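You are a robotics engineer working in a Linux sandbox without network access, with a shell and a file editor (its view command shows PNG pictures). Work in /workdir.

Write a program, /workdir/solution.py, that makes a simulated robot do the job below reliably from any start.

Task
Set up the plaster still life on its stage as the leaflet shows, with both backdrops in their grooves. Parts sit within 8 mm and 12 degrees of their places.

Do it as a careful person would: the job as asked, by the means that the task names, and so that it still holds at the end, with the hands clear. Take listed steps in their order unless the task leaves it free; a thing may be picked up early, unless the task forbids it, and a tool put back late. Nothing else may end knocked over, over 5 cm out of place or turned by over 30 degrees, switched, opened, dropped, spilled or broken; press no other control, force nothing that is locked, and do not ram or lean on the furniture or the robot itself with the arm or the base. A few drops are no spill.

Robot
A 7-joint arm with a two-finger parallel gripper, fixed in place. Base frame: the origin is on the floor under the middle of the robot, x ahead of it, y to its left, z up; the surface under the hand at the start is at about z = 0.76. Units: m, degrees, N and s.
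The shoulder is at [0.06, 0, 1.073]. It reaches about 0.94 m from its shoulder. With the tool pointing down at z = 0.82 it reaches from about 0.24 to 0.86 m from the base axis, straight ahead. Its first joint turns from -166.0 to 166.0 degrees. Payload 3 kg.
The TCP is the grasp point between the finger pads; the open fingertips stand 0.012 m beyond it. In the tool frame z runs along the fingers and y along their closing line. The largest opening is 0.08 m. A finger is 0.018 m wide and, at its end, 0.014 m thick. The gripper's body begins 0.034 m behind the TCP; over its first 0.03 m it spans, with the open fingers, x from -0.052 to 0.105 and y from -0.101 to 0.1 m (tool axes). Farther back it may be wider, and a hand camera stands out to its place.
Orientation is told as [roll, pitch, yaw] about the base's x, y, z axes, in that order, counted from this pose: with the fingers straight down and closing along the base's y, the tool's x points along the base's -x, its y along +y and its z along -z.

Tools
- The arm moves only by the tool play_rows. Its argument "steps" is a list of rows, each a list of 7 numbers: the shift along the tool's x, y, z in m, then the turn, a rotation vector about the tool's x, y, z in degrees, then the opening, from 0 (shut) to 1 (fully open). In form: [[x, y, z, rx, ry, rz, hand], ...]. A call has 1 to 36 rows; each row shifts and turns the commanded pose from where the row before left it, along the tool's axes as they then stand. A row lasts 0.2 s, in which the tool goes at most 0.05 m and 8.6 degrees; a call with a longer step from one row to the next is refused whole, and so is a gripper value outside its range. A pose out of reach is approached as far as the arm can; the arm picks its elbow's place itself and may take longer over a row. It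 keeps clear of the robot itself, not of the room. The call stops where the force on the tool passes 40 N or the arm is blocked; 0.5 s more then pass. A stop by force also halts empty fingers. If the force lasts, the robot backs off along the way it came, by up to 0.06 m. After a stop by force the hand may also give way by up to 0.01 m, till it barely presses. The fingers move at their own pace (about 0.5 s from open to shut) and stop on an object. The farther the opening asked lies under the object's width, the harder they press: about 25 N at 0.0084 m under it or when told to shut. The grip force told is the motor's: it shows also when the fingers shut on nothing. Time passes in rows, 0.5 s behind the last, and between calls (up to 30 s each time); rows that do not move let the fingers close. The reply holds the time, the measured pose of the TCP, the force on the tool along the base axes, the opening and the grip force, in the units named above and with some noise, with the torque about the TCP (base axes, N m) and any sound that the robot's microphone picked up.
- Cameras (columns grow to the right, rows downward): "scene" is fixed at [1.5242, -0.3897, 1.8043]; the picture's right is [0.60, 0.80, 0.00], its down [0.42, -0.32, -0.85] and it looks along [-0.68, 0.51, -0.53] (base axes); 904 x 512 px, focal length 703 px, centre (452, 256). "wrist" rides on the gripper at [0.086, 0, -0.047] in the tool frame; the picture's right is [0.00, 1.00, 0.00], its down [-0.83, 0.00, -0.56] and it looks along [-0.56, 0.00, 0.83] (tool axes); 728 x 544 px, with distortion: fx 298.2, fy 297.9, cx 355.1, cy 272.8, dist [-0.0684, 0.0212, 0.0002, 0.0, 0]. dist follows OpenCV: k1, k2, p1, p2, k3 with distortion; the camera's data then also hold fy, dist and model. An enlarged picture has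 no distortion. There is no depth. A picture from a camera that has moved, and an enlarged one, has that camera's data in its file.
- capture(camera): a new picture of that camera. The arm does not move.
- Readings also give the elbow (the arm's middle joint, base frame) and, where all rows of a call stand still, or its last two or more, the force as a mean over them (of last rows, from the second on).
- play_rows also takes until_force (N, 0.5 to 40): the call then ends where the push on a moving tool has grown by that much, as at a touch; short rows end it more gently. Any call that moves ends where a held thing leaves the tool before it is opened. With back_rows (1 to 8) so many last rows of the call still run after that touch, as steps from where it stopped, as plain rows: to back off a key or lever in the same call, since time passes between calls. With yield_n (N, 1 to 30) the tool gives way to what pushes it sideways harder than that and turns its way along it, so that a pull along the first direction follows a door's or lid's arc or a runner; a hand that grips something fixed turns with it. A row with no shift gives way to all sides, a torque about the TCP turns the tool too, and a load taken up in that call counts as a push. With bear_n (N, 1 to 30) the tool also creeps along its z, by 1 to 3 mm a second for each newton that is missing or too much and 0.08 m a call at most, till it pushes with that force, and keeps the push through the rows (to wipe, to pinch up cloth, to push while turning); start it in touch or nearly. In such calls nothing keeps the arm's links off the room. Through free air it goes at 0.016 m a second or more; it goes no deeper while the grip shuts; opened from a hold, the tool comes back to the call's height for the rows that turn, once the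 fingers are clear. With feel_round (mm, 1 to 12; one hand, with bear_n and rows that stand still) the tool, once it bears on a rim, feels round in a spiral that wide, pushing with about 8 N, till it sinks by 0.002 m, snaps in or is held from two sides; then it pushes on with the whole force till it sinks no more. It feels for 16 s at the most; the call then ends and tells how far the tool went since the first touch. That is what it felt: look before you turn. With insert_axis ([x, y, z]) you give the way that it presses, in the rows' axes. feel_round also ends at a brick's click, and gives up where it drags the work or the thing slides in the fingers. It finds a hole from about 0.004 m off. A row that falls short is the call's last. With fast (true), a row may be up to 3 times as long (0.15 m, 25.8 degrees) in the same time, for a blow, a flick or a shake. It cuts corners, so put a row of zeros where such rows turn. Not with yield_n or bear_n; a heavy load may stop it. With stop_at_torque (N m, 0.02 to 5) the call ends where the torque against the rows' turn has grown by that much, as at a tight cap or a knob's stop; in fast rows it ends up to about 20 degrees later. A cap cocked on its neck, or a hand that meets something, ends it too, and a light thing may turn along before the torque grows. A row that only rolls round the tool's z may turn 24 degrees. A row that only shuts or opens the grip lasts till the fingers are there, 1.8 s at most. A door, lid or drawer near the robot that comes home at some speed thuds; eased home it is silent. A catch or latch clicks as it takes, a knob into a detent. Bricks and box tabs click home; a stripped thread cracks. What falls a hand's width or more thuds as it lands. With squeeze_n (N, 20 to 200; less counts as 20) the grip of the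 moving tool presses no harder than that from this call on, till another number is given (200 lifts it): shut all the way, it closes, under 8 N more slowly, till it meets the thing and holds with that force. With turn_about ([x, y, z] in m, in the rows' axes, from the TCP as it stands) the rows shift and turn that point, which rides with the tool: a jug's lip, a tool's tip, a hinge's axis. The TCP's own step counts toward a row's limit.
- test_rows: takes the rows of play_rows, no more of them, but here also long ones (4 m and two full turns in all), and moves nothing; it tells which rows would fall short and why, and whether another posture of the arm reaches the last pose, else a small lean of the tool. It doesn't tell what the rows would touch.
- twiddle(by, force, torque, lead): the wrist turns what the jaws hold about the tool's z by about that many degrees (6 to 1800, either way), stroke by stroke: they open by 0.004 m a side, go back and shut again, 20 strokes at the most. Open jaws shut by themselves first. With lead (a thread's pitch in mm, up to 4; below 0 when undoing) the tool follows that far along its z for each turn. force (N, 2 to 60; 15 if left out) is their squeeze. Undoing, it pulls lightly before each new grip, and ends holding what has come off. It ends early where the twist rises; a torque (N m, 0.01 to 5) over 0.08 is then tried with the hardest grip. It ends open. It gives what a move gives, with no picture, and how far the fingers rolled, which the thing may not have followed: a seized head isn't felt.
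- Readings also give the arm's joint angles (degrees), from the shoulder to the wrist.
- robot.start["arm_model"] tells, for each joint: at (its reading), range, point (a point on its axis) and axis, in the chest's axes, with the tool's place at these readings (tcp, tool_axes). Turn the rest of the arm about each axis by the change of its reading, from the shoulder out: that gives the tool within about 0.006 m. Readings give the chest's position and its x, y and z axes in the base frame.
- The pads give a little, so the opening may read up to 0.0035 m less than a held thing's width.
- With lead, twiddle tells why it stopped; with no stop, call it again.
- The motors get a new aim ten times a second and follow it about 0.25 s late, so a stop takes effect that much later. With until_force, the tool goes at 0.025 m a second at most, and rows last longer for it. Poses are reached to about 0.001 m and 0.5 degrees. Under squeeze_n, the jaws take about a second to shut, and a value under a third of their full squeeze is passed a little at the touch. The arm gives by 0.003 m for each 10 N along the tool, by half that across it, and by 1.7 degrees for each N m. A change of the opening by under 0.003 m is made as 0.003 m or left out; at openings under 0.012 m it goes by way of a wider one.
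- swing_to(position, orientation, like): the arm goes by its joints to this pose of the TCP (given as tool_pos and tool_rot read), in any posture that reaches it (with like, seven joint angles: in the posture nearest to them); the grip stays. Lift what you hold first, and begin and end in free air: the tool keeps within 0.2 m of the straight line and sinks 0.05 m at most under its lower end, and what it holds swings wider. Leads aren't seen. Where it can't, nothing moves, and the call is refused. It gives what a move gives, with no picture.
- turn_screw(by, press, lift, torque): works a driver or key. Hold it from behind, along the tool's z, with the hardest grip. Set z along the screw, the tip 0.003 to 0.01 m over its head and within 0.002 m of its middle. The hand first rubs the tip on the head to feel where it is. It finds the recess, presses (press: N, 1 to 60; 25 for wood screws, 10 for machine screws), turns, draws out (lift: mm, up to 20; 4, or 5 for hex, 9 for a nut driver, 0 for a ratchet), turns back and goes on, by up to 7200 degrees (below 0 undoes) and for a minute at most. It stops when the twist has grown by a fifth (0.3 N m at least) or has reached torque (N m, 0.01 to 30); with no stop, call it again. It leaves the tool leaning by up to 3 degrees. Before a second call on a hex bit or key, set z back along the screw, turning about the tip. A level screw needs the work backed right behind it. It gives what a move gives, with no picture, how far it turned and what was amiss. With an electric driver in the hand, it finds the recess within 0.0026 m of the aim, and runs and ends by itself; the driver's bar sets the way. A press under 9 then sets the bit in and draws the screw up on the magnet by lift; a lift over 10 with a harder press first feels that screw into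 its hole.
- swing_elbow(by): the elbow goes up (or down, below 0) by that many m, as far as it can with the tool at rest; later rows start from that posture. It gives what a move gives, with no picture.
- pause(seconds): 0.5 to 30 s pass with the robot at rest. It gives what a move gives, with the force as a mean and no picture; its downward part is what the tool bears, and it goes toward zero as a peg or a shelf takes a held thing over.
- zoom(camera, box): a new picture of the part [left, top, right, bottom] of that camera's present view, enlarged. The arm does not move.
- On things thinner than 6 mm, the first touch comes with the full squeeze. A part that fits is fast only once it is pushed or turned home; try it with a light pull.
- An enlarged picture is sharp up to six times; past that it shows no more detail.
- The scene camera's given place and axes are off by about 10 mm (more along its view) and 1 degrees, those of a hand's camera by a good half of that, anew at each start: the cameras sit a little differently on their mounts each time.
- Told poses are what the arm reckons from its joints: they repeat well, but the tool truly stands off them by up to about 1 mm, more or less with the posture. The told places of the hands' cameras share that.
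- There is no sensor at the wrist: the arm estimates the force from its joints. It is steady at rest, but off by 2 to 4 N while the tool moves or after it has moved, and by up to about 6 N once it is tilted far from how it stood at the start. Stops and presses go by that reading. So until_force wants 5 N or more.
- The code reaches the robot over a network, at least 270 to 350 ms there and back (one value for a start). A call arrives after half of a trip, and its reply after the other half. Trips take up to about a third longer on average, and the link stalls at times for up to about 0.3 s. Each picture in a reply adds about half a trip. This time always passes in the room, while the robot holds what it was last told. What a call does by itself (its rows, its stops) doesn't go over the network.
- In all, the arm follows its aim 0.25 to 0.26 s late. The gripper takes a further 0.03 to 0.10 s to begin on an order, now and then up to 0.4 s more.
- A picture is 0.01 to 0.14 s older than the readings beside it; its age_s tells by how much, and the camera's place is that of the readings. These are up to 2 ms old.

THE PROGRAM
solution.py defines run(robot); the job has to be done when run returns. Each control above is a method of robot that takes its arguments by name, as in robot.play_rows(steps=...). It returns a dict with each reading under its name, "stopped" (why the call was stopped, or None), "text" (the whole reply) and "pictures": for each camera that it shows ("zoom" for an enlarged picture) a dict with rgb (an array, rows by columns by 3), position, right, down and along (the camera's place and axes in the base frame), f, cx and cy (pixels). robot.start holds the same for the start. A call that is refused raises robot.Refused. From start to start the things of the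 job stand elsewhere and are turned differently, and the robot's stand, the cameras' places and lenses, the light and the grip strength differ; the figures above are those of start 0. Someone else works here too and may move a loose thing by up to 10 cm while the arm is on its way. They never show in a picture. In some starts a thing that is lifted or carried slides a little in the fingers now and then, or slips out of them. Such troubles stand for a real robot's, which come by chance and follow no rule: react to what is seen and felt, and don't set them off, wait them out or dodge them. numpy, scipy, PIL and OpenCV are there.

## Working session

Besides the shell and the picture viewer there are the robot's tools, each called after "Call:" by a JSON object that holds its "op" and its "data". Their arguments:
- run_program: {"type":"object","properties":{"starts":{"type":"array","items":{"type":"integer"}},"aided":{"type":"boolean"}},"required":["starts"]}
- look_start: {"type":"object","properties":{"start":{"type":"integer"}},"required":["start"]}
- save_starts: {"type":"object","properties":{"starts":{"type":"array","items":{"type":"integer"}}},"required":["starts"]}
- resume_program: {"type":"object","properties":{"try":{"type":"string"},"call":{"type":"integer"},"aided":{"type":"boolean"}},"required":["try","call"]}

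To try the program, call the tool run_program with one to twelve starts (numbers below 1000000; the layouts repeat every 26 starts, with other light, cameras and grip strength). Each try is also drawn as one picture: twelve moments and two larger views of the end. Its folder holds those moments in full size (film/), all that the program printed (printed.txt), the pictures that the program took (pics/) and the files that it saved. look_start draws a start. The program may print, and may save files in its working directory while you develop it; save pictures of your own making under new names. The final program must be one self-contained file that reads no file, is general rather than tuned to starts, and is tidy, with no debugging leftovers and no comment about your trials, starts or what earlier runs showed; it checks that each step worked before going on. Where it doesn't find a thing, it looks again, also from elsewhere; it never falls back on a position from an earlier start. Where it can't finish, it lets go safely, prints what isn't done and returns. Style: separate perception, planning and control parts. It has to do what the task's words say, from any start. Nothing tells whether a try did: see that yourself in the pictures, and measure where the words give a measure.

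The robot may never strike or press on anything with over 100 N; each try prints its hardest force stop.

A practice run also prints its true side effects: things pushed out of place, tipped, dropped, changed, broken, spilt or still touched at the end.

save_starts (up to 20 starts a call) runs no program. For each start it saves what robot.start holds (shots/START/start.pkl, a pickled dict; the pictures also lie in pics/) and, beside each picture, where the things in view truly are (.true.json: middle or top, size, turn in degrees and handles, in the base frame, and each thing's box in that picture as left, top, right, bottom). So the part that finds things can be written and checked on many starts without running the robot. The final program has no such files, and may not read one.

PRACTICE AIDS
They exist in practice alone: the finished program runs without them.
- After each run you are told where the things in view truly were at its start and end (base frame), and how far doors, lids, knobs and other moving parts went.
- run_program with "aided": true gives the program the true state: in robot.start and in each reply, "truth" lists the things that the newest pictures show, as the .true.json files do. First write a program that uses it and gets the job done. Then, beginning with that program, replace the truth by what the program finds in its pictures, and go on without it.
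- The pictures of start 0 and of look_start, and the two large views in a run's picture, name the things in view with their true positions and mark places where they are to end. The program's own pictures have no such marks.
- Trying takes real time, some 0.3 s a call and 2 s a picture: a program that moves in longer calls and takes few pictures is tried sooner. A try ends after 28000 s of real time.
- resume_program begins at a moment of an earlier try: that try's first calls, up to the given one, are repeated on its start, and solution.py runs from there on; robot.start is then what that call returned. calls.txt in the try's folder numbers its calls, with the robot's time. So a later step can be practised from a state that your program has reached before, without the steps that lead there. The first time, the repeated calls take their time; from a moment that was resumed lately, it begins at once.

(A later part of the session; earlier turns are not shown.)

```bash
cd /workdir; wc -l src/*.py; cat src/10_geometry.py src/15_things.py src/20_vision.py
```

```text
  101 src/10_geometry.py
  132 src/15_things.py
  297 src/20_vision.py
  250 src/30_finding.py
   72 src/40_kinematics.py
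  110 src/45_room.py
   61 src/50_grasps.py
  254 src/55_planner.py
  143 src/60_arm.py
  210 src/70_lookout.py
  284 src/80_job.py
 1914 total


# ======================================================================================
# Geometry
# ======================================================================================

UP = np.array([0.0, 0.0, 1.0])
EX, EY, EZ = np.eye(3)


def unit(v):
    v = np.asarray(v, float)
    return v / np.maximum(np.linalg.norm(v, axis=-1, keepdims=True), 1e-12)


def turn(axis, degrees):
    """Rotation matrix (or a stack of them) about an axis."""
    angle = np.radians(np.asarray(degrees, float))[..., None]
    return Rotation.from_rotvec(unit(axis) * angle).as_matrix()


def pose(rotation=None, position=(0.0, 0.0, 0.0)):
    """4 x 4 pose (or a stack of them)."""
    rotation = np.eye(3) if rotation is None else np.asarray(rotation, float)
    position = np.asarray(position, float)
    T = np.zeros(np.broadcast_shapes(rotation.shape[:-2], position.shape[:-1]) + (4, 4))
    T[..., :3, :3], T[..., :3, 3], T[..., 3, 3] = rotation, position, 1.0
    return T


def flat_pose(x, y, z, yaw=0.0):
    return pose(turn(UP, yaw), (x, y, z))


def inverse(T):
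    Rt = np.swapaxes(T[..., :3, :3], -1, -2)
    return pose(Rt, -(Rt @ T[..., :3, 3:])[..., 0])


def apply(T, points):
    """Points (n, 3), or one point, carried by a pose or by each of a stack of poses."""
    points = np.asarray(points, float)
    if points.ndim == 1:
        return T[..., :3, :3] @ points + T[..., :3, 3]
    return points @ np.swapaxes(T[..., :3, :3], -1, -2) + T[..., None, :3, 3]


def shifted(T, shift):
    """The pose moved by a vector given in base axes."""
    return pose(T[..., :3, :3], T[..., :3, 3] + shift)


def nudge(six):
    """Small pose from a shift and a rotation vector."""
    return pose(Rotation.from_rotvec(six[3:]).as_matrix(), six[:3])


def yaw_of(T):
    return np.degrees(np.arctan2(T[..., 1, 0], T[..., 0, 0]))


def wrapped(degrees, period=360.0):
    return (degrees + period / 2) % period - period / 2


def angle_between(a, b):
    return np.degrees(np.arccos(np.clip(np.sum(unit(a) * unit(b), -1), -1, 1)))


def pose_gap(A, B):
    """Distance (m) and angle (degrees) between two poses."""
    cos = (np.sum(A[..., :3, :3] * B[..., :3, :3], (-1, -2)) - 1) / 2
    return (np.linalg.norm(A[..., :3, 3] - B[..., :3, 3], axis=-1),
            np.degrees(np.arccos(np.clip(cos, -1, 1))))


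def between(A, B, step, step_degrees):
    """Poses on the straight way from A (left out) to B, no farther apart than the steps."""
    distance, angle = pose_gap(A, B)
    n = max(1, int(np.ceil(max(distance / step, angle / step_degrees))))
    share = np.arange(1, n + 1)[:, None] / n
    spin = Rotation.from_matrix(A[:3, :3].T @ B[:3, :3]).as_rotvec()
    return pose(A[:3, :3] @ Rotation.from_rotvec(share * spin).as_matrix(),
                A[:3, 3] + share * (B[:3, 3] - A[:3, 3]))


def axes_from_z(z, x_hint):
    """Rotation with this z axis and its x axis as near to the hint as can be."""
    z = unit(z)
    y = unit(np.cross(z, x_hint))
    return np.stack([np.cross(y, z), y, np.broadcast_to(z, y.shape)], -1)


def ring(radius, z, n):
    a = np.arange(n) * 2 * np.pi / n
    return np.stack([radius * np.cos(a), radius * np.sin(a), np.full(n, z)], -1)


def grid(*ranges):
    """All combinations of the given values, one to a row."""
    return np.stack(np.meshgrid(*ranges, indexing="ij"), -1).reshape(-1, len(ranges)).astype(float)


# ======================================================================================
# The shapes of the hand and of the things (m)
# ======================================================================================

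CORNERS = grid([-1, 1], [-1, 1], [-1, 1])


class Blocks:
    """A set of boxes, each given by its pose and its half sizes."""

    def __init__(self, poses=(), halves=()):
        self.poses, self.halves = np.reshape(poses, (-1, 4, 4)), np.reshape(halves, (-1, 3))

    def __add__(self, other):
        return Blocks(np.concatenate([self.poses, other.poses]), np.concatenate([self.halves, other.halves]))

    def __getitem__(self, which):
        return Blocks(self.poses[which], self.halves[which])

    def moved(self, T):
        return Blocks(T @ self.poses, self.halves)

    def corners(self):
        return apply(self.poses, CORNERS * self.halves[:, None]).reshape(-1, 3)

    def distance(self, points):
        """From each point to the nearest box; negative inside one."""
        nearest = np.full(points.shape[:-1], 1.0)
        for T, half in zip(self.poses, self.halves):
            out = np.abs((points - T[:3, 3]) @ T[:3, :3]) - half
            nearest = np.minimum(nearest, np.linalg.norm(np.maximum(out, 0), axis=-1) + np.minimum(out.max(-1), 0))
        return nearest

    def crossed(self, eye, points):
        """Whether the line of sight to each point passes through a box."""
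        hit = np.zeros(points.shape[:-1], bool)
        for T, half in zip(self.poses, self.halves):
            start, way = (eye - T[:3, 3]) @ T[:3, :3], (points - eye) @ T[:3, :3] + 1e-12
            a, b = (-half - start) / way, (half - start) / way
            enter, leave = np.minimum(a, b).max(-1), np.maximum(a, b).min(-1)
            hit |= (enter < leave) & (enter < 0.995) & (leave > 0)
        return hit


def span(x, y, z):
    """The box between these limits, given in mm."""
    limits = np.sort(np.array([x, y, z], float), 1) / 1000
    return Blocks(pose(None, limits.mean(1)), np.diff(limits)[:, 0] / 2)


def slanted(axis, degrees, middle, half):
    """A turned box, given in mm."""
    return Blocks(pose(turn(axis, degrees), np.array(middle) / 1000), np.array(half) / 1000)


FULL_OPENING = 0.08
CAMERA_PLACE = np.array([0.086, 0.0, -0.047])
FINGER_BLOCKS = 6
BLOCKS_IN_VIEW = 7


def hand_blocks(opening):
    """The hand in the tool frame: fingers first, then its body, its camera and the wrist."""
    blocks = Blocks()
    for side in (1, -1):
        pad = opening * 500
        blocks += span((-9, 9), (side * pad, side * (pad + 14.5)), (-7, 12))
        blocks += slanted(EX, side * 31, (0, side * (pad + 15), -15), (10, 5.5, 13))
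        blocks += span((-10.5, 10.5), (side * (pad + 10), side * (pad + 26.5)), (-34, -24))
    return (blocks + span((-19, 19), (-101, 101), (-62, -34)) + span((-23, 23), (-101, 106), (-112, -62))
            + span((-53, -19), (-17, 17), (-80, -43)) + slanted(EY, -34, (92, 0, -62), (14, 14, 18))
            + slanted(EY, -21, (55, 0, -83), (36, 6, 6)) + span((-42, 42), (-90, 46), (-160, -104)))


def rectangle(half_x, half_y, z=0.0):
    return np.array([[half_x, half_y, z], [-half_x, half_y, z], [-half_x, -half_y, z], [half_x, -half_y, z]])


TABLE = 0.76

# The frames of the stage and of the cast board lie in the middle of their tops.
STAGE = span((-120, 120), (-85, 85), (-18, 0))
BOARD = span((-160, 160), (-95, 95), (-16, 0))
STAGE_TOP = TABLE + 0.018
BOARD_TOP = TABLE + 0.016
GROOVE_DEPTH = 0.012
GROOVE_HALF_WIDTH = 0.0023
GROOVE_END_PLAY = 0.0007
LINE_HALF_WIDTH = 0.0007
MARKS = {"cube": flat_pose(-0.0481, 0.0229, 0, 30), "tube": flat_pose(0.0621, 0.0289, 0),
         "prism": flat_pose(0.012, -0.0442, 0)}

# The leaflet's frame lies in the middle of its foot; the sheet leans back along y.
LEAFLET_LEAN = 28.0
LEAFLET_SHEET = slanted(EX, -LEAFLET_LEAN, turn(EX, -LEAFLET_LEAN) @ [0, 1, 148.5], (210, 1, 148.5))
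LEAFLET = LEAFLET_SHEET + span((-210, 210), (0, 193), (0, 4))

# A backdrop's frame lies in its middle, with x along its width and z along its height.
Backdrop = namedtuple("Backdrop", "half material on_stage on_board")
BACKDROPS = {
    "wide backdrop": Backdrop(np.array([0.1, 0.002, 0.07]), "grey",
                              flat_pose(0.0081, 0.0749, 0.058), flat_pose(-0.045, 0.076, 0.058)),
    "narrow backdrop": Backdrop(np.array([0.065, 0.002, 0.07]), "navy",
                                flat_pose(-0.108, 0.0009, 0.058, 90), flat_pose(0.078, 0.038, 0.058)),
}

# A plaster part's frame lies half way up its axis, z.
BALL_RADIUS = 0.022
BORE_RADIUS = 0.013
VERTICES = {
    "cube": CORNERS * 0.024,
    "tube": np.vstack([ring(0.021, 0.034, 32), ring(0.021, -0.034, 32)]),
    "cone": np.vstack([ring(0.022, -0.04, 32), [[0, 0, 0.04]]]),
    "ball": np.vstack([ring(BALL_RADIUS * np.cos(a), BALL_RADIUS * np.sin(a), 16)
                       for a in np.radians(np.arange(-90, 91, 22.5))]),
    "prism": np.vstack([ring(0.024, 0.026, 6), ring(0.024, -0.026, 6)]),
}
PARTS = tuple(VERTICES)
HALF_HEIGHT = {name: v[:, 2].max() for name, v in VERTICES.items()}

# Where each thing belongs in the stage's frame, in the order of the leaflet's steps.
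PLACES = {
    **{name: backdrop.on_stage for name, backdrop in BACKDROPS.items()},
    "cube": shifted(MARKS["cube"], 0.024 * UP),
    "tube": shifted(MARKS["tube"], 0.034 * UP),
    "cone": shifted(MARKS["cube"], 0.088 * UP),
    "ball": shifted(MARKS["tube"], (0.068 + np.sqrt(BALL_RADIUS ** 2 - BORE_RADIUS ** 2)) * UP),
    "prism": shifted(MARKS["prism"], 0.026 * UP),
}
RESTS_ON = {"cone": "cube", "ball": "tube"}


# ======================================================================================
# Perception: pictures, and fitting the edges of a known shape to them
# ======================================================================================

def ramp(x, zero, one):
    return np.clip((x - zero) / (one - zero), 0, 1)


def told_pose(picture):
    axes = np.stack([picture["right"], picture["down"], picture["along"]], 1)
    return pose(Rotation.from_matrix(axes).as_matrix(), picture["position"])


class Camera:
    """What is learnt about the hand camera.

    Its told poses are the tool's pose times the mount, plus a shift in base axes; truly it sits off
    the mount by the error. Neutral is the warmth of white, level the brightness of the stage."""

    def __init__(self, picture, tool):
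        told = told_pose(picture)
        self.mount = pose(tool[:3, :3].T @ told[:3, :3], CAMERA_PLACE)
        self.shift = told[:3, 3] - apply(tool, CAMERA_PLACE)
        self.error = np.eye(4)
        self.neutral, self.level = 0.1, 70.0
        self.f, self.centre = picture["f"], np.array([picture["cx"], picture["cy"]])
        self.size = np.array(picture["rgb"].shape[1::-1])

    def learn_mount(self, views):
        """Tells the mount from the shift, given views with the tool turned in different ways."""
        A = np.vstack([np.hstack([v.tool[:3, :3], np.eye(3)]) for v in views] + [0.3 * np.eye(3, 6)])
        b = np.concatenate([v.told[:3, 3] - v.tool[:3, 3] for v in views] + [0.3 * CAMERA_PLACE])
        place, self.shift = np.split(np.linalg.lstsq(A, b, rcond=None)[0], 2)
        spin = Rotation.from_matrix([v.tool[:3, :3].T @ v.told[:3, :3] for v in views]).mean()
        self.mount = pose(spin.as_matrix(), place)


class View:
    """One picture of the hand camera, freed of distortion, with the hand masked out."""

    def __init__(self, picture, camera, tool, opening):
        self.camera, self.tool = camera, tool
        self.f, self.centre = picture["f"], np.array([picture["cx"], picture["cy"]])
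        self.told = told_pose(picture)
        rgb = picture["rgb"]
        if np.any(picture.get("dist", 0)):
            ideal = np.array([[self.f, 0, self.centre[0]], [0, self.f, self.centre[1]], [0, 0, 1]])
            real = ideal.copy()
            real[1, 1] = picture.get("fy", self.f)
            rgb = cv2.undistort(rgb, real, np.asarray(picture["dist"], float), None, ideal)
        self.rgb = rgb
        self.clear = self._outside_hand(opening)
        self._layers = {}

    @property
    def pose(self):
        return shifted(self.told, -self.camera.shift) @ self.camera.error

    @property
    def tool_then(self):
        """The tool's pose at the moment of the picture."""
        return shifted(self.told, -self.camera.shift) @ inverse(self.camera.mount)

    @property
    def eye(self):
        return self.pose[:3, 3]

    def project(self, points):
        T = self.pose
        local = (points - T[:3, 3]) @ T[:3, :3]
        return self.centre + self.f * local[..., :2] / np.maximum(local[..., 2:], 1e-3)

    def _outside_hand(self, opening):
        mask = np.ones(self.rgb.shape[:2], np.uint8)
        blocks = hand_blocks(opening)
        for k in range(BLOCKS_IN_VIEW):
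            corners = apply(self.tool @ blocks.poses[k], CORNERS * (blocks.halves[k] + 0.002))
            pixels = np.clip(self.project(corners), -20000, 20000).astype(np.int32)
            cv2.fillConvexPoly(mask, cv2.convexHull(pixels), 0)
        return mask

    def colour_terms(self):
        """Smoothed picture, its warmth (log of red over blue) and its brightness."""
        smooth = cv2.GaussianBlur(self.rgb.astype(np.float32), (0, 0), 0.7)
        return smooth, np.log((smooth[..., 0] + 6) / (smooth[..., 2] + 6)), smooth.mean(2)

    def layer(self, material):
        """Red, green, blue and how much each pixel looks like the material."""
        key = (material, self.camera.neutral)
        if key not in self._layers:
            smooth, warmth, light = self.colour_terms()
            likeness = MATERIALS[material](warmth - self.camera.neutral, light / self.camera.level)
            if len(self._layers) > 2:
                self._layers.pop(next(iter(self._layers)))
            self._layers[key] = np.dstack([smooth, likeness]).astype(np.float32)
        return self._layers[key]

    def sample(self, image, points):
        """The image's values where the points appear; zero outside of it."""
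        pixels = self.project(points).reshape(-1, 2).astype(np.float32)
        padded = np.zeros((len(pixels) // 1024 + 1, 1024, 2), np.float32)
        padded.reshape(-1, 2)[:len(pixels)] = pixels
        values = cv2.remap(image, padded, None, cv2.INTER_LINEAR)
        return values.reshape((-1,) + image.shape[2:])[:len(pixels)].reshape(points.shape[:-1] + image.shape[2:])

    def sees(self, points, screens=None):
        """Which points lie in the picture, behind neither the hand nor any of the screens."""
        seen = self.sample(self.clear, points) > 0
        if screens is not None:
            seen &= ~screens.crossed(self.eye, points)
        return seen

    def likeness(self, material, points):
        return self.sample(self.layer(material), points)[..., 3]


def printed(warm, light):
    """Colourless and full of fine detail."""
    plain = ramp(np.abs(warm), 0.35, 0.2)
    detail = np.abs(light - cv2.GaussianBlur(light, (0, 0), 2.5)) * cv2.erode(plain, np.ones((5, 5)))
    return plain * ramp(cv2.GaussianBlur(detail, (0, 0), 6), 0.03, 0.08)


MATERIALS = {
    "print": printed,
    "cloth": lambda warm, light: ramp(warm, 0.6, 0.9),
    "wood": lambda warm, light: ramp(warm, 0.14, 0.26) * ramp(warm, 0.8, 0.6),
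    "plaster": lambda warm, light: ramp(warm, 0.32, 0.18) * ramp(warm, -0.45, -0.3) * ramp(light, 1.0, 1.35),
    "slate": lambda warm, light: ramp(warm, 0.15, 0.0) * ramp(warm, -0.5, -0.35) * ramp(light, 1.7, 1.3),
    "navy": lambda warm, light: ramp(warm, -0.2, -0.33),
    "grey": lambda warm, light: ramp(warm, 0.28, 0.16) * ramp(warm, -0.32, -0.2) * ramp(light, 2.0, 1.5),
    "paper": lambda warm, light: ramp(warm, 0.3, 0.18) * ramp(warm, -0.3, -0.15) * ramp(light, 0.9, 1.3),
}

SMOOTH, SHARP, PAINTED = range(3)


class Outline:
    """Points along a shape's edges, each with its direction and the normals of its two faces.

    For a painted edge the second normal points from its light side to its dark side."""

    def __init__(self, material, spacing):
        self.material, self.spacing = material, spacing
        self.rows = np.zeros((0, 14))

    def add_edge(self, a, b, normal, other, kind):
        a, b = np.asarray(a, float), np.asarray(b, float)
        length = np.linalg.norm(b - a)
        n = max(1, int(round(length / self.spacing)))
        points = a + (np.arange(n)[:, None] + 0.5) / n * (b - a)
        rest = np.concatenate([unit(b - a), normal, other, [length / n, kind]])
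        self.rows = np.vstack([self.rows, np.hstack([points, np.tile(rest, (n, 1))])])

    def add_solid(self, vertices):
        hull = ConvexHull(vertices)
        normals = hull.equations[:, :3]
        for i, neighbours in enumerate(hull.neighbors):
            for k, j in enumerate(neighbours):
                bend = angle_between(normals[i], normals[j])
                if i < j and bend > 0.5:
                    a, b = vertices[np.delete(hull.simplices[i], k)]
                    self.add_edge(a, b, normals[i], normals[j], SHARP if bend > 25 else SMOOTH)
        return self

    def add_patch(self, corners, normal, dark):
        """A flat polygon that is darker, or lighter, than what lies round it."""
        for a, b in zip(corners, np.roll(corners, -1, 0)):
            out = unit(np.cross(b - a, normal))
            out *= np.sign(out @ (a - corners.mean(0)))
            self.add_edge(a, b, normal, -out if dark else out, PAINTED)
        return self

    def visible(self, T, eye):
        """The edge points that show from the eye, for a stack of poses.

        Gives each one's pose number, place, normal across the line of sight, length and kind;
        points on the silhouette count as SMOOTH."""
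        rows, kind = self.rows, self.rows[:, 13]
        sight = apply(inverse(T), eye)[:, None] - rows[:, :3]
        front = np.sum(sight * rows[:, 6:9], -1) > 0
        other = np.sum(sight * rows[:, 9:12], -1) > 0
        rim = (front != other) & (kind != PAINTED)
        k, i = np.nonzero(rim | (front & ((kind == PAINTED) | (other & (kind == SHARP)))))
        across = np.cross(rows[i, 3:6], unit(sight[k, i]))
        length = rows[i, 12] * np.linalg.norm(across, axis=1)
        out = rows[i, 9:12] + rows[i, 6:9] * (kind[i, None] != PAINTED)
        across = unit(across) * np.where(np.sum(across * out, 1, keepdims=True) < 0, -1, 1)
        R = T[k, :3, :3]
        return (k, np.einsum("nij,nj->ni", R, rows[i, :3]) + T[k, :3, 3], np.einsum("nij,nj->ni", R, across),
                length, np.where(rim[k, i], SMOOTH, kind[i]))


class BallOutline:
    """The silhouette of a ball."""

    material = "plaster"

    def __init__(self, radius):
        self.radius, self.circle = radius, ring(1.0, 0.0, 40)

    def visible(self, T, eye):
        sight = eye - T[:, :3, 3]
        sin = self.radius / np.linalg.norm(sight, axis=1)[:, None, None]
        frame = pose(axes_from_z(sight, [0.6, 0.8, 0.0]))
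        normals = (apply(frame, self.circle) * np.sqrt(1 - np.minimum(sin, 1) ** 2) + sin * unit(sight)[:, None])
        k = np.repeat(np.arange(len(T)), len(self.circle))
        normals = normals.reshape(-1, 3)
        length = np.full(len(k), 2 * np.pi * self.radius / len(self.circle))
        return k, T[k, :3, 3] + self.radius * normals, normals, length, np.full(len(k), SMOOTH)


Matches = namedtuple("Matches", "pose_number point normal length offset strength")


def match_edges(view, outline, T, reach, screens=None):
    """For each visible edge point, how far across it the picture shows that edge, and how clearly."""
    found = outline.visible(T, view.eye)
    seen = view.sees(found[1], screens)
    k, points, normals, length, kind = (a[seen] for a in found)
    if len(k) == 0:
        return Matches(k, points, normals, length, length, length)
    pixel = np.median((points - view.eye) @ view.pose[:3, 2]) / view.f
    step = max(reach / 8, 0.8 * pixel)
    n = max(2, int(np.ceil(reach / step)))
    offsets = np.arange(-n - 3, n + 4) * step
    profile = view.sample(view.layer(outline.material), points[:, None] + offsets[:, None] * normals[:, None])
    colour, likeness = profile[..., :3], profile[..., 3]
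    drop = colour[:, 1:-3] - colour[:, 3:-1]
    change = np.sqrt(np.einsum("nkc,nkc->nk", drop, drop) / 3)
    painted = kind == PAINTED
    change[painted] = np.maximum(drop[painted].mean(2), 0)
    left, middle, right = change[:, :-2], change[:, 1:-1], change[:, 2:]
    contrast = middle / (colour[:, 3:-3, 1] + 25)
    inside, outside = likeness[:, :-6], likeness[:, 6:]
    fits = np.where((kind == SMOOTH)[:, None], inside * (1 - 0.4 * outside), 0.8 * np.minimum(inside, outside))
    fits[painted] = 1
    strength = fits * contrast ** 2 / (contrast ** 2 + 0.005) * ((middle >= left) & (middle > right))
    liking = strength * np.sqrt(np.minimum(contrast, 0.4)) * np.exp(-(offsets[3:-3] / (n * step)) ** 2)
    best = (np.arange(len(k)), liking.argmax(1))
    bend = np.minimum(left[best] - 2 * middle[best] + right[best], -1e-6)
    offset = offsets[3:-3][best[1]] + step * np.clip(0.5 * (left[best] - right[best]) / bend, -0.5, 0.5)
    return Matches(k, points, normals, length, offset, strength[best])


FREE = np.eye(6)
ON_LEVEL = FREE[[0, 1, 5]]


def fit_poses(outlines, T, views, reaches, freedom=FREE, screens=None):
    """Moves each of a stack of poses till the edges of a thing's outlines lie on those in the views.

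    The rows of freedom are the shifts and turns (base axes, about the shape's middle) allowed."""
    T = np.array(T).reshape(-1, 4, 4)
    damping = freedom @ np.diag([1e-3] * 3 + [2e-6] * 3) @ freedom.T
    for reach in reaches:
        each = [match_edges(view, outline, T, reach, screens) for view in views for outline in outlines]
        m = Matches(*map(np.concatenate, zip(*each)))
        k = m.pose_number
        J = np.hstack([m.normal, np.cross(m.point - T[k, :3, 3], m.normal)]) @ freedom.T
        summing = csr_matrix((m.length * m.strength, (k, np.arange(len(k)))), (len(T), len(k)))
        move = np.zeros((len(T), len(freedom)))
        for scale in (0.6 * reach, 0.3 * reach, 0.2 * reach):
            miss = m.offset - np.sum(J * move[k], 1)
            Jw = J / (1 + (miss[:, None] / scale) ** 2)
            normal = summing @ (Jw[:, :, None] * J[:, None]).reshape(len(k), len(freedom) ** 2)
            right = summing @ (Jw * m.offset[:, None])
            move = np.linalg.solve(normal.reshape(-1, *damping.shape) + damping, right[..., None])[..., 0]
        move = move @ freedom
        T = pose(Rotation.from_rotvec(move[:, 3:]).as_matrix() @ T[:, :3, :3], T[:, :3, 3] + move[:, :3])
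    return T


def edge_support(outlines, T, views, tolerance=0.001, screens=None):
    """For each pose, the share (0 to 1) of the thing's visible edges that the views bear out."""
    T = np.reshape(T, (-1, 4, 4))
    borne, total = np.zeros(len(T)), np.full(len(T), 0.02)
    for view, outline in product(views, outlines):
        slack = max(tolerance, np.linalg.norm(T[0, :3, 3] - view.eye) / view.f)
        m = match_edges(view, outline, T, 2 * slack, screens)
        borne += np.bincount(m.pose_number, m.length * m.strength * np.exp(-0.5 * (m.offset / slack) ** 2), len(T))
        total += np.bincount(m.pose_number, m.length, len(T))
    return borne / total


def best_fit(outlines, T, views, reaches, freedom=FREE, screens=None):
    """Fits many first guesses, dropping the worse ones on the way; gives the best and its support."""
    T = np.reshape(T, (-1, 4, 4))
    for i in range(0, len(reaches), 2):
        T = fit_poses(outlines, T, views, reaches[i:i + 2], freedom, screens)
        tolerance = max(0.001, reaches[i:i + 2][-1] / 4)
        support = edge_support(outlines, T, views, tolerance, screens)
        order = np.argsort(-support)
        T = T[order[:max(2, len(T) // 3)]]
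    return T[0], support[order[0]]
```

```bash
cd /workdir; cat src/30_finding.py
```

```text
# ======================================================================================
# Perception: finding the things
# ======================================================================================

COARSE = (0.02, 0.015, 0.01, 0.007, 0.004, 0.003, 0.002, 0.002)
FINE = (0.005, 0.003, 0.002, 0.0015)


def make_outlines():
    stage = Outline("slate", 0.005).add_solid(STAGE.corners())
    for backdrop in BACKDROPS.values():
        slot = rectangle(backdrop.half[0] + GROOVE_END_PLAY, GROOVE_HALF_WIDTH, -backdrop.on_stage[2, 3])
        stage.add_patch(apply(backdrop.on_stage, slot), UP, dark=True)
    for out in (LINE_HALF_WIDTH, -LINE_HALF_WIDTH):
        for name, corners in (("cube", rectangle(0.0259 + out, 0.0259 + out)), ("tube", ring(0.023 + out, 0, 36)),
                              ("prism", ring(0.0261 + out / np.cos(np.pi / 6), 0, 6))):
            stage.add_patch(apply(MARKS[name], corners), UP, dark=out < 0)
    outlines = {"stage": stage, "board": Outline("wood", 0.01).add_solid(BOARD.corners()),
                "leaflet": Outline("paper", 0.01).add_solid(LEAFLET_SHEET.corners()),
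                "ball": BallOutline(BALL_RADIUS)}
    for name, backdrop in BACKDROPS.items():
        outlines[name] = Outline(backdrop.material, 0.006).add_solid(CORNERS * backdrop.half)
    for name in ("cube", "tube", "cone", "prism"):
        outlines[name] = Outline("plaster", 0.006 if name in ("cube", "prism") else 0.009).add_solid(VERTICES[name])
    for z in (1, -1):
        outlines["tube"].add_patch(ring(BORE_RADIUS, z * HALF_HEIGHT["tube"], 20), z * UP, dark=True)
    return {name: [outline] for name, outline in outlines.items()}


OUTLINES = make_outlines()


def board_outlines(names):
    """The cast board with the named backdrops standing in it."""
    return OUTLINES["board"] + [Outline(b.material, 0.01).add_solid(apply(b.on_board, CORNERS * b.half))
                                for b in map(BACKDROPS.get, names)]


def gauge_colours(camera, view):
    """First guess of the colour cast and the gain, from the light things in a wide picture."""
    _, warmth, light = view.colour_terms()
    bright = (light > np.percentile(light, 60)) & (warmth < 0.7) & (view.clear > 0)
    camera.neutral = float(np.median(warmth[bright])) - 0.06
    camera.level = 0.5 * float(np.percentile(light, 90))


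def gauge_colours_on_stage(camera, stage, views):
    """The colour cast and the gain, from the stage's own colour."""
    points = apply(stage, grid(np.linspace(-0.09, 0.1, 12), np.linspace(-0.07, 0.06, 9), [0]))
    warmth, light = zip(*([np.median(v.sample(term, points)[v.sees(points)]) for term in v.colour_terms()[1:]]
                          for v in views if v.sees(points).any()))
    camera.neutral, camera.level = float(np.median(warmth)) + 0.15, float(np.median(light))


def search_level(views, probes, height, count):
    """The likeliest poses of a thing that stands level, anywhere within the arm's reach.

    A probe is a material and the points of the thing's frame where it should show."""
    cell, size, border = 0.01, 220, 45
    xy = (grid(np.arange(size), np.arange(size)) - size / 2) * cell
    maps = {}
    for material, points in probes:
        for z in np.unique(points[:, 2].round(3)):
            plane = np.column_stack([xy, np.full(len(xy), height + z)])
            seen = np.array([v.sees(plane) for v in views])
            likeness = np.array([v.likeness(material, plane) for v in views])
            mean = (likeness * seen).sum(0) / np.maximum(seen.sum(0), 1)
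            maps[material, z] = np.pad(mean.reshape(size, size).astype(np.float32), border)
    yaws = np.arange(0, 360, 6.0)
    scores = np.ones((len(yaws), size, size), np.float32)
    for score, yaw in zip(scores, yaws):
        for material, points in probes:
            cells = np.round(points @ turn(UP, yaw).T / cell).astype(int) + border
            score *= 0.1 + sum(maps[material, z][i:i + size, j:j + size]
                               for (i, j, _), z in zip(cells, points[:, 2].round(3))) / len(points)
    peaks = np.flatnonzero(scores == ndimage.maximum_filter(scores, 7, mode="wrap"))
    turns, cells = np.divmod(peaks[np.argsort(-scores.ravel()[peaks])[:count]], size * size)
    return pose(turn(UP, yaws[turns]), np.column_stack([xy[cells], np.full(len(cells), height)]))


def slab_probes(material, half_x, half_y):
    inside = grid(np.linspace(-1, 1, 7) * (half_x - 0.012), np.linspace(-1, 1, 5) * (half_y - 0.012), [0])
    around = grid(np.linspace(-1, 1, 9), np.linspace(-1, 1, 7), [0])
    around = around[np.abs(around).max(1) == 1] * [half_x + 0.015, half_y + 0.015, 0]
    return [(material, inside), ("cloth", around)]


def jolts(shift, yaws=(0,)):
    """Small level moves, to start a fit from."""
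    moves = grid([0, -shift, shift], [0, -shift, shift], [0], yaws)
    return pose(turn(UP, moves[:, 3]), moves[:, :3])


def find_stage(views, screens=None, near=None):
    """The stage anywhere in the views, with first guesses also round a pose where it is expected."""
    guesses = search_level(views, slab_probes("slate", *STAGE.halves[0, :2]), STAGE_TOP, 8)
    guesses = np.concatenate([guesses, guesses @ pose(turn(UP, 180))])
    if near is not None:
        guesses = np.concatenate([guesses, near @ jolts(0.025)])
    return best_fit(OUTLINES["stage"], guesses, views, COARSE, ON_LEVEL, screens)


def find_board(views, names):
    """The cast board, with the named backdrops standing in it."""
    probes = slab_probes("wood", *BOARD.halves[0, :2])
    for b in map(BACKDROPS.get, names):
        probes.append((b.material, apply(b.on_board, grid(np.linspace(-0.7, 0.7, 5), [0], [-0.4, 0.1, 0.6]) * b.half)))
    guesses = search_level(views, probes, BOARD_TOP, 4)[:, None] @ jolts(0.015, [-5, 5])
    return best_fit(board_outlines(names), guesses, views, COARSE, ON_LEVEL)


def find_leaflet(views):
    lean = turn(EX, -LEAFLET_LEAN)
    sheet = grid(np.linspace(-0.19, 0.19, 9), [0], [0.03, 0.09, 0.15, 0.21, 0.27]) @ lean.T
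    around = np.vstack([grid(np.linspace(-0.2, 0.2, 9), [0], [-0.02, 0.325]),
                        grid([-0.235, 0.235], [0], [0.03, 0.09, 0.15, 0.21, 0.27])]) @ lean.T
    guesses = search_level(views, [("print", sheet), ("cloth", around)], TABLE, 12)
    return best_fit(OUTLINES["leaflet"], guesses, views, (0.04, 0.03) + COARSE, ON_LEVEL)


def fit_backdrop(name, slot, views, screens):
    """A backdrop that stands in a groove, where it can only slide and lean a little; and its support."""
    along = slot[:3, 0]
    lean = np.concatenate([np.cross(along, 0.06 * UP), along])
    guesses = slot @ pose(turn(EX, [-2, 0, 2]), [[0, 0.002, 0], [0, 0, 0], [0, -0.002, 0]])
    return best_fit(OUTLINES[name], guesses, views, FINE, np.array([np.append(along, np.zeros(3)), lean]), screens)


def calibrate(camera, stage, views):
    """Finds the error of the camera's mount from several views of the stage; gives its pose and support."""
    camera.learn_mount(views)
    outlines = OUTLINES["stage"]
    sightings = []
    for view in views:
        T, _ = best_fit(outlines, stage @ jolts(0.014), [view], COARSE[1:5], FREE[[0, 1, 2, 5]])
        T, support = best_fit(outlines, T, [view], COARSE[3:] + (0.001,))
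        if support > 0.45:
            sightings.append((view, inverse(view.pose) @ T))
    if len(sightings) < 4:
        return stage, 0.0
    for scale in (0.02, 0.004, 0.001, 0.0004, 0.0004):
        rows, offsets, weights = [], [], []
        for view, sighting in sightings:
            seen = view.pose @ sighting
            m = match_edges(view, outlines[0], seen[None], 0.001)
            expected = apply(stage @ inverse(seen), m.point)
            R = view.pose[:3, :3]
            of_stage = np.hstack([m.normal, np.cross(expected - stage[:3, 3], m.normal)]) @ ON_LEVEL.T
            rows.append(np.hstack([of_stage, -m.normal @ R, -np.cross(m.point - view.eye, m.normal) @ R]))
            offsets.append(m.offset + np.sum((m.point - expected) * m.normal, 1))
            weights.append(m.length * m.strength)
        J, offset, weight = map(np.concatenate, (rows, offsets, weights))
        Jw = J * (weight / (1 + (offset / scale) ** 2))[:, None]
        move = np.linalg.solve(Jw.T @ J + np.diag([1e-4, 1e-4, 1e-6] + [3e-4] * 3 + [1e-5] * 3), Jw.T @ offset)
        stage = pose(turn(UP, np.degrees(move[2])) @ stage[:3, :3], stage[:3, 3] + [move[0], move[1], 0])
        camera.error = camera.error @ nudge(move[3:])
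    return stage, edge_support(outlines, stage, views)[0]


def plaster_spots(views, centre, radius, screens, solids, count):
    """Places near the centre where every view shows a patch of plaster with something else round it."""
    cell = 0.006
    steps = np.arange(-radius, radius, cell)
    heights = TABLE + np.array([0.02, 0.034, 0.048, 0.07, 0.09])
    points = grid(centre[0] + steps, centre[1] + steps, heights)
    cores, contrasts = [], []
    for view in views:
        white = view.layer("plaster")[..., 3]
        scale = view.f / max((np.append(centre[:2], BOARD_TOP) - view.eye) @ view.pose[:3, 2], 0.1)
        core = view.sample(cv2.GaussianBlur(white, (0, 0), 0.007 * scale), points)
        wide = view.sample(cv2.blur(white, (int(0.1 * scale),) * 2), points)
        seen = view.sees(points, screens)
        cores.append(np.where(seen, core, np.nan))
        contrasts.append(np.where(seen, core - wide, np.nan))
    seen = np.isfinite(cores).sum(0)
    core = np.nansum(cores, 0) / np.maximum(seen, 1)
    score = core ** 3 * np.nansum(contrasts, 0) / (seen + 1) * (solids.distance(points) > 0.012)
    score = score.reshape(len(steps), len(steps), len(heights))
    peaks = np.flatnonzero((score == ndimage.maximum_filter(score, (9, 9, 7))) & (score > 0.03))
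    return points[peaks[np.argsort(-score.ravel()[peaks])[:count]]]


def leaning(tilt, count):
    """Rotations that lean the z axis by this much, toward evenly spread sides."""
    return turn(UP, np.arange(count) * 360 / count) @ turn(EY, tilt)


def spun(rotations, degrees):
    return np.concatenate([rotations @ turn(UP, d) for d in degrees])


ATTITUDES = {
    "cube": np.concatenate([spun(leaning(0, 1), (0, 22, 45, 67)), spun(leaning(24, 8), (0, 30, 60))]),
    "tube": np.concatenate([leaning(0, 1), leaning(25, 6), leaning(55, 10), leaning(90, 16)[:8]]),
    "cone": np.concatenate([leaning(0, 1), leaning(25, 8), leaning(65, 8), leaning(105, 14)]),
    "ball": leaning(0, 1),
    "prism": spun(np.concatenate([leaning(0, 1), leaning(25, 6), leaning(90, 16)[:8]]), (0, 30)),
}


def plaster_support(name, T, views, screens):
    """How well the views bear out a part at this pose: its edges, and plaster all over its body."""
    body = apply(T, VERTICES[name].mean(0) * 0.2 + 0.7 * VERTICES[name])
    filled = [v.likeness("plaster", body)[v.sees(body, screens)] for v in views]
    filled = np.concatenate(filled + [[0.5]]).mean()
    sunk = ramp(TABLE - apply(T, VERTICES[name])[:, 2].min(), 0.003, 0.015)
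    return edge_support(OUTLINES[name], T, views, 0.001, screens)[0] * ramp(filled, 0.2, 0.85) * (1 - sunk)


def fit_part_at(name, spot, views, screens):
    """The best pose of this part, lying any way, at a spot of plaster; and its support."""
    R = ATTITUDES[name]
    middle = -0.02 * UP if name == "cone" else np.zeros(3)
    T, _ = best_fit(OUTLINES[name], pose(R, spot - R @ middle), views, COARSE, FREE, screens)
    return T, plaster_support(name, T, views, screens)


def find_parts(names, spots, views, screens):
    """Gives each named part the spot that it fits best, no two in one place: {name: (pose, support)}."""
    fits = [(name, *fit_part_at(name, spot, views, screens)) for spot in spots for name in names]
    found = {}
    for name, T, support in sorted(fits, key=lambda fit: -fit[2]):
        if name not in found and all(np.linalg.norm(T[:3, 3] - U[:3, 3]) > 0.035 for U, _ in found.values()):
            found[name] = (T, support)
    return found


def follow_part(name, T, views, screens, freedom=FREE):
    """Fits a part that should be near this pose; gives its pose and support."""
    T, _ = best_fit(OUTLINES[name], shifted(T, jolts(0.006)[:, :3, 3]), views, COARSE[3:] + (0.0015,), freedom, screens)
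    return T, plaster_support(name, T, views, screens)


def follow_held_part(name, held, view):
    """Fits a part between the fingers, where it may have slid or swung; gives it in the tool frame."""
    tool = view.tool_then
    x, y, z = tool[:3, :3].T
    freedom = np.array([[*x, 0, 0, 0], [*z, 0, 0, 0], [0, 0, 0, *y], [*(0.2 * y), 0, 0, 0]])
    swings = tool @ pose(turn(EY, [0, -12, 12, -28, 28])) @ held
    guesses = np.concatenate([shifted(swings, -drop * UP) for drop in (0, 0.006, 0.013)])
    T, support = best_fit(OUTLINES[name], guesses, [view], COARSE[3:] + (0.0015,), freedom)
    return inverse(tool) @ T, support


def shows_cloth(view, points):
    """Whether the view shows the table's cloth at each of the points."""
    red, green, blue = np.log(view.sample(cv2.GaussianBlur(view.rgb, (0, 0), view.f / 130), points) + 6.0).T
    return view.sees(points) & (green - blue > 0.45) & (red - green > 0.1) & (red - green < 0.8)
```

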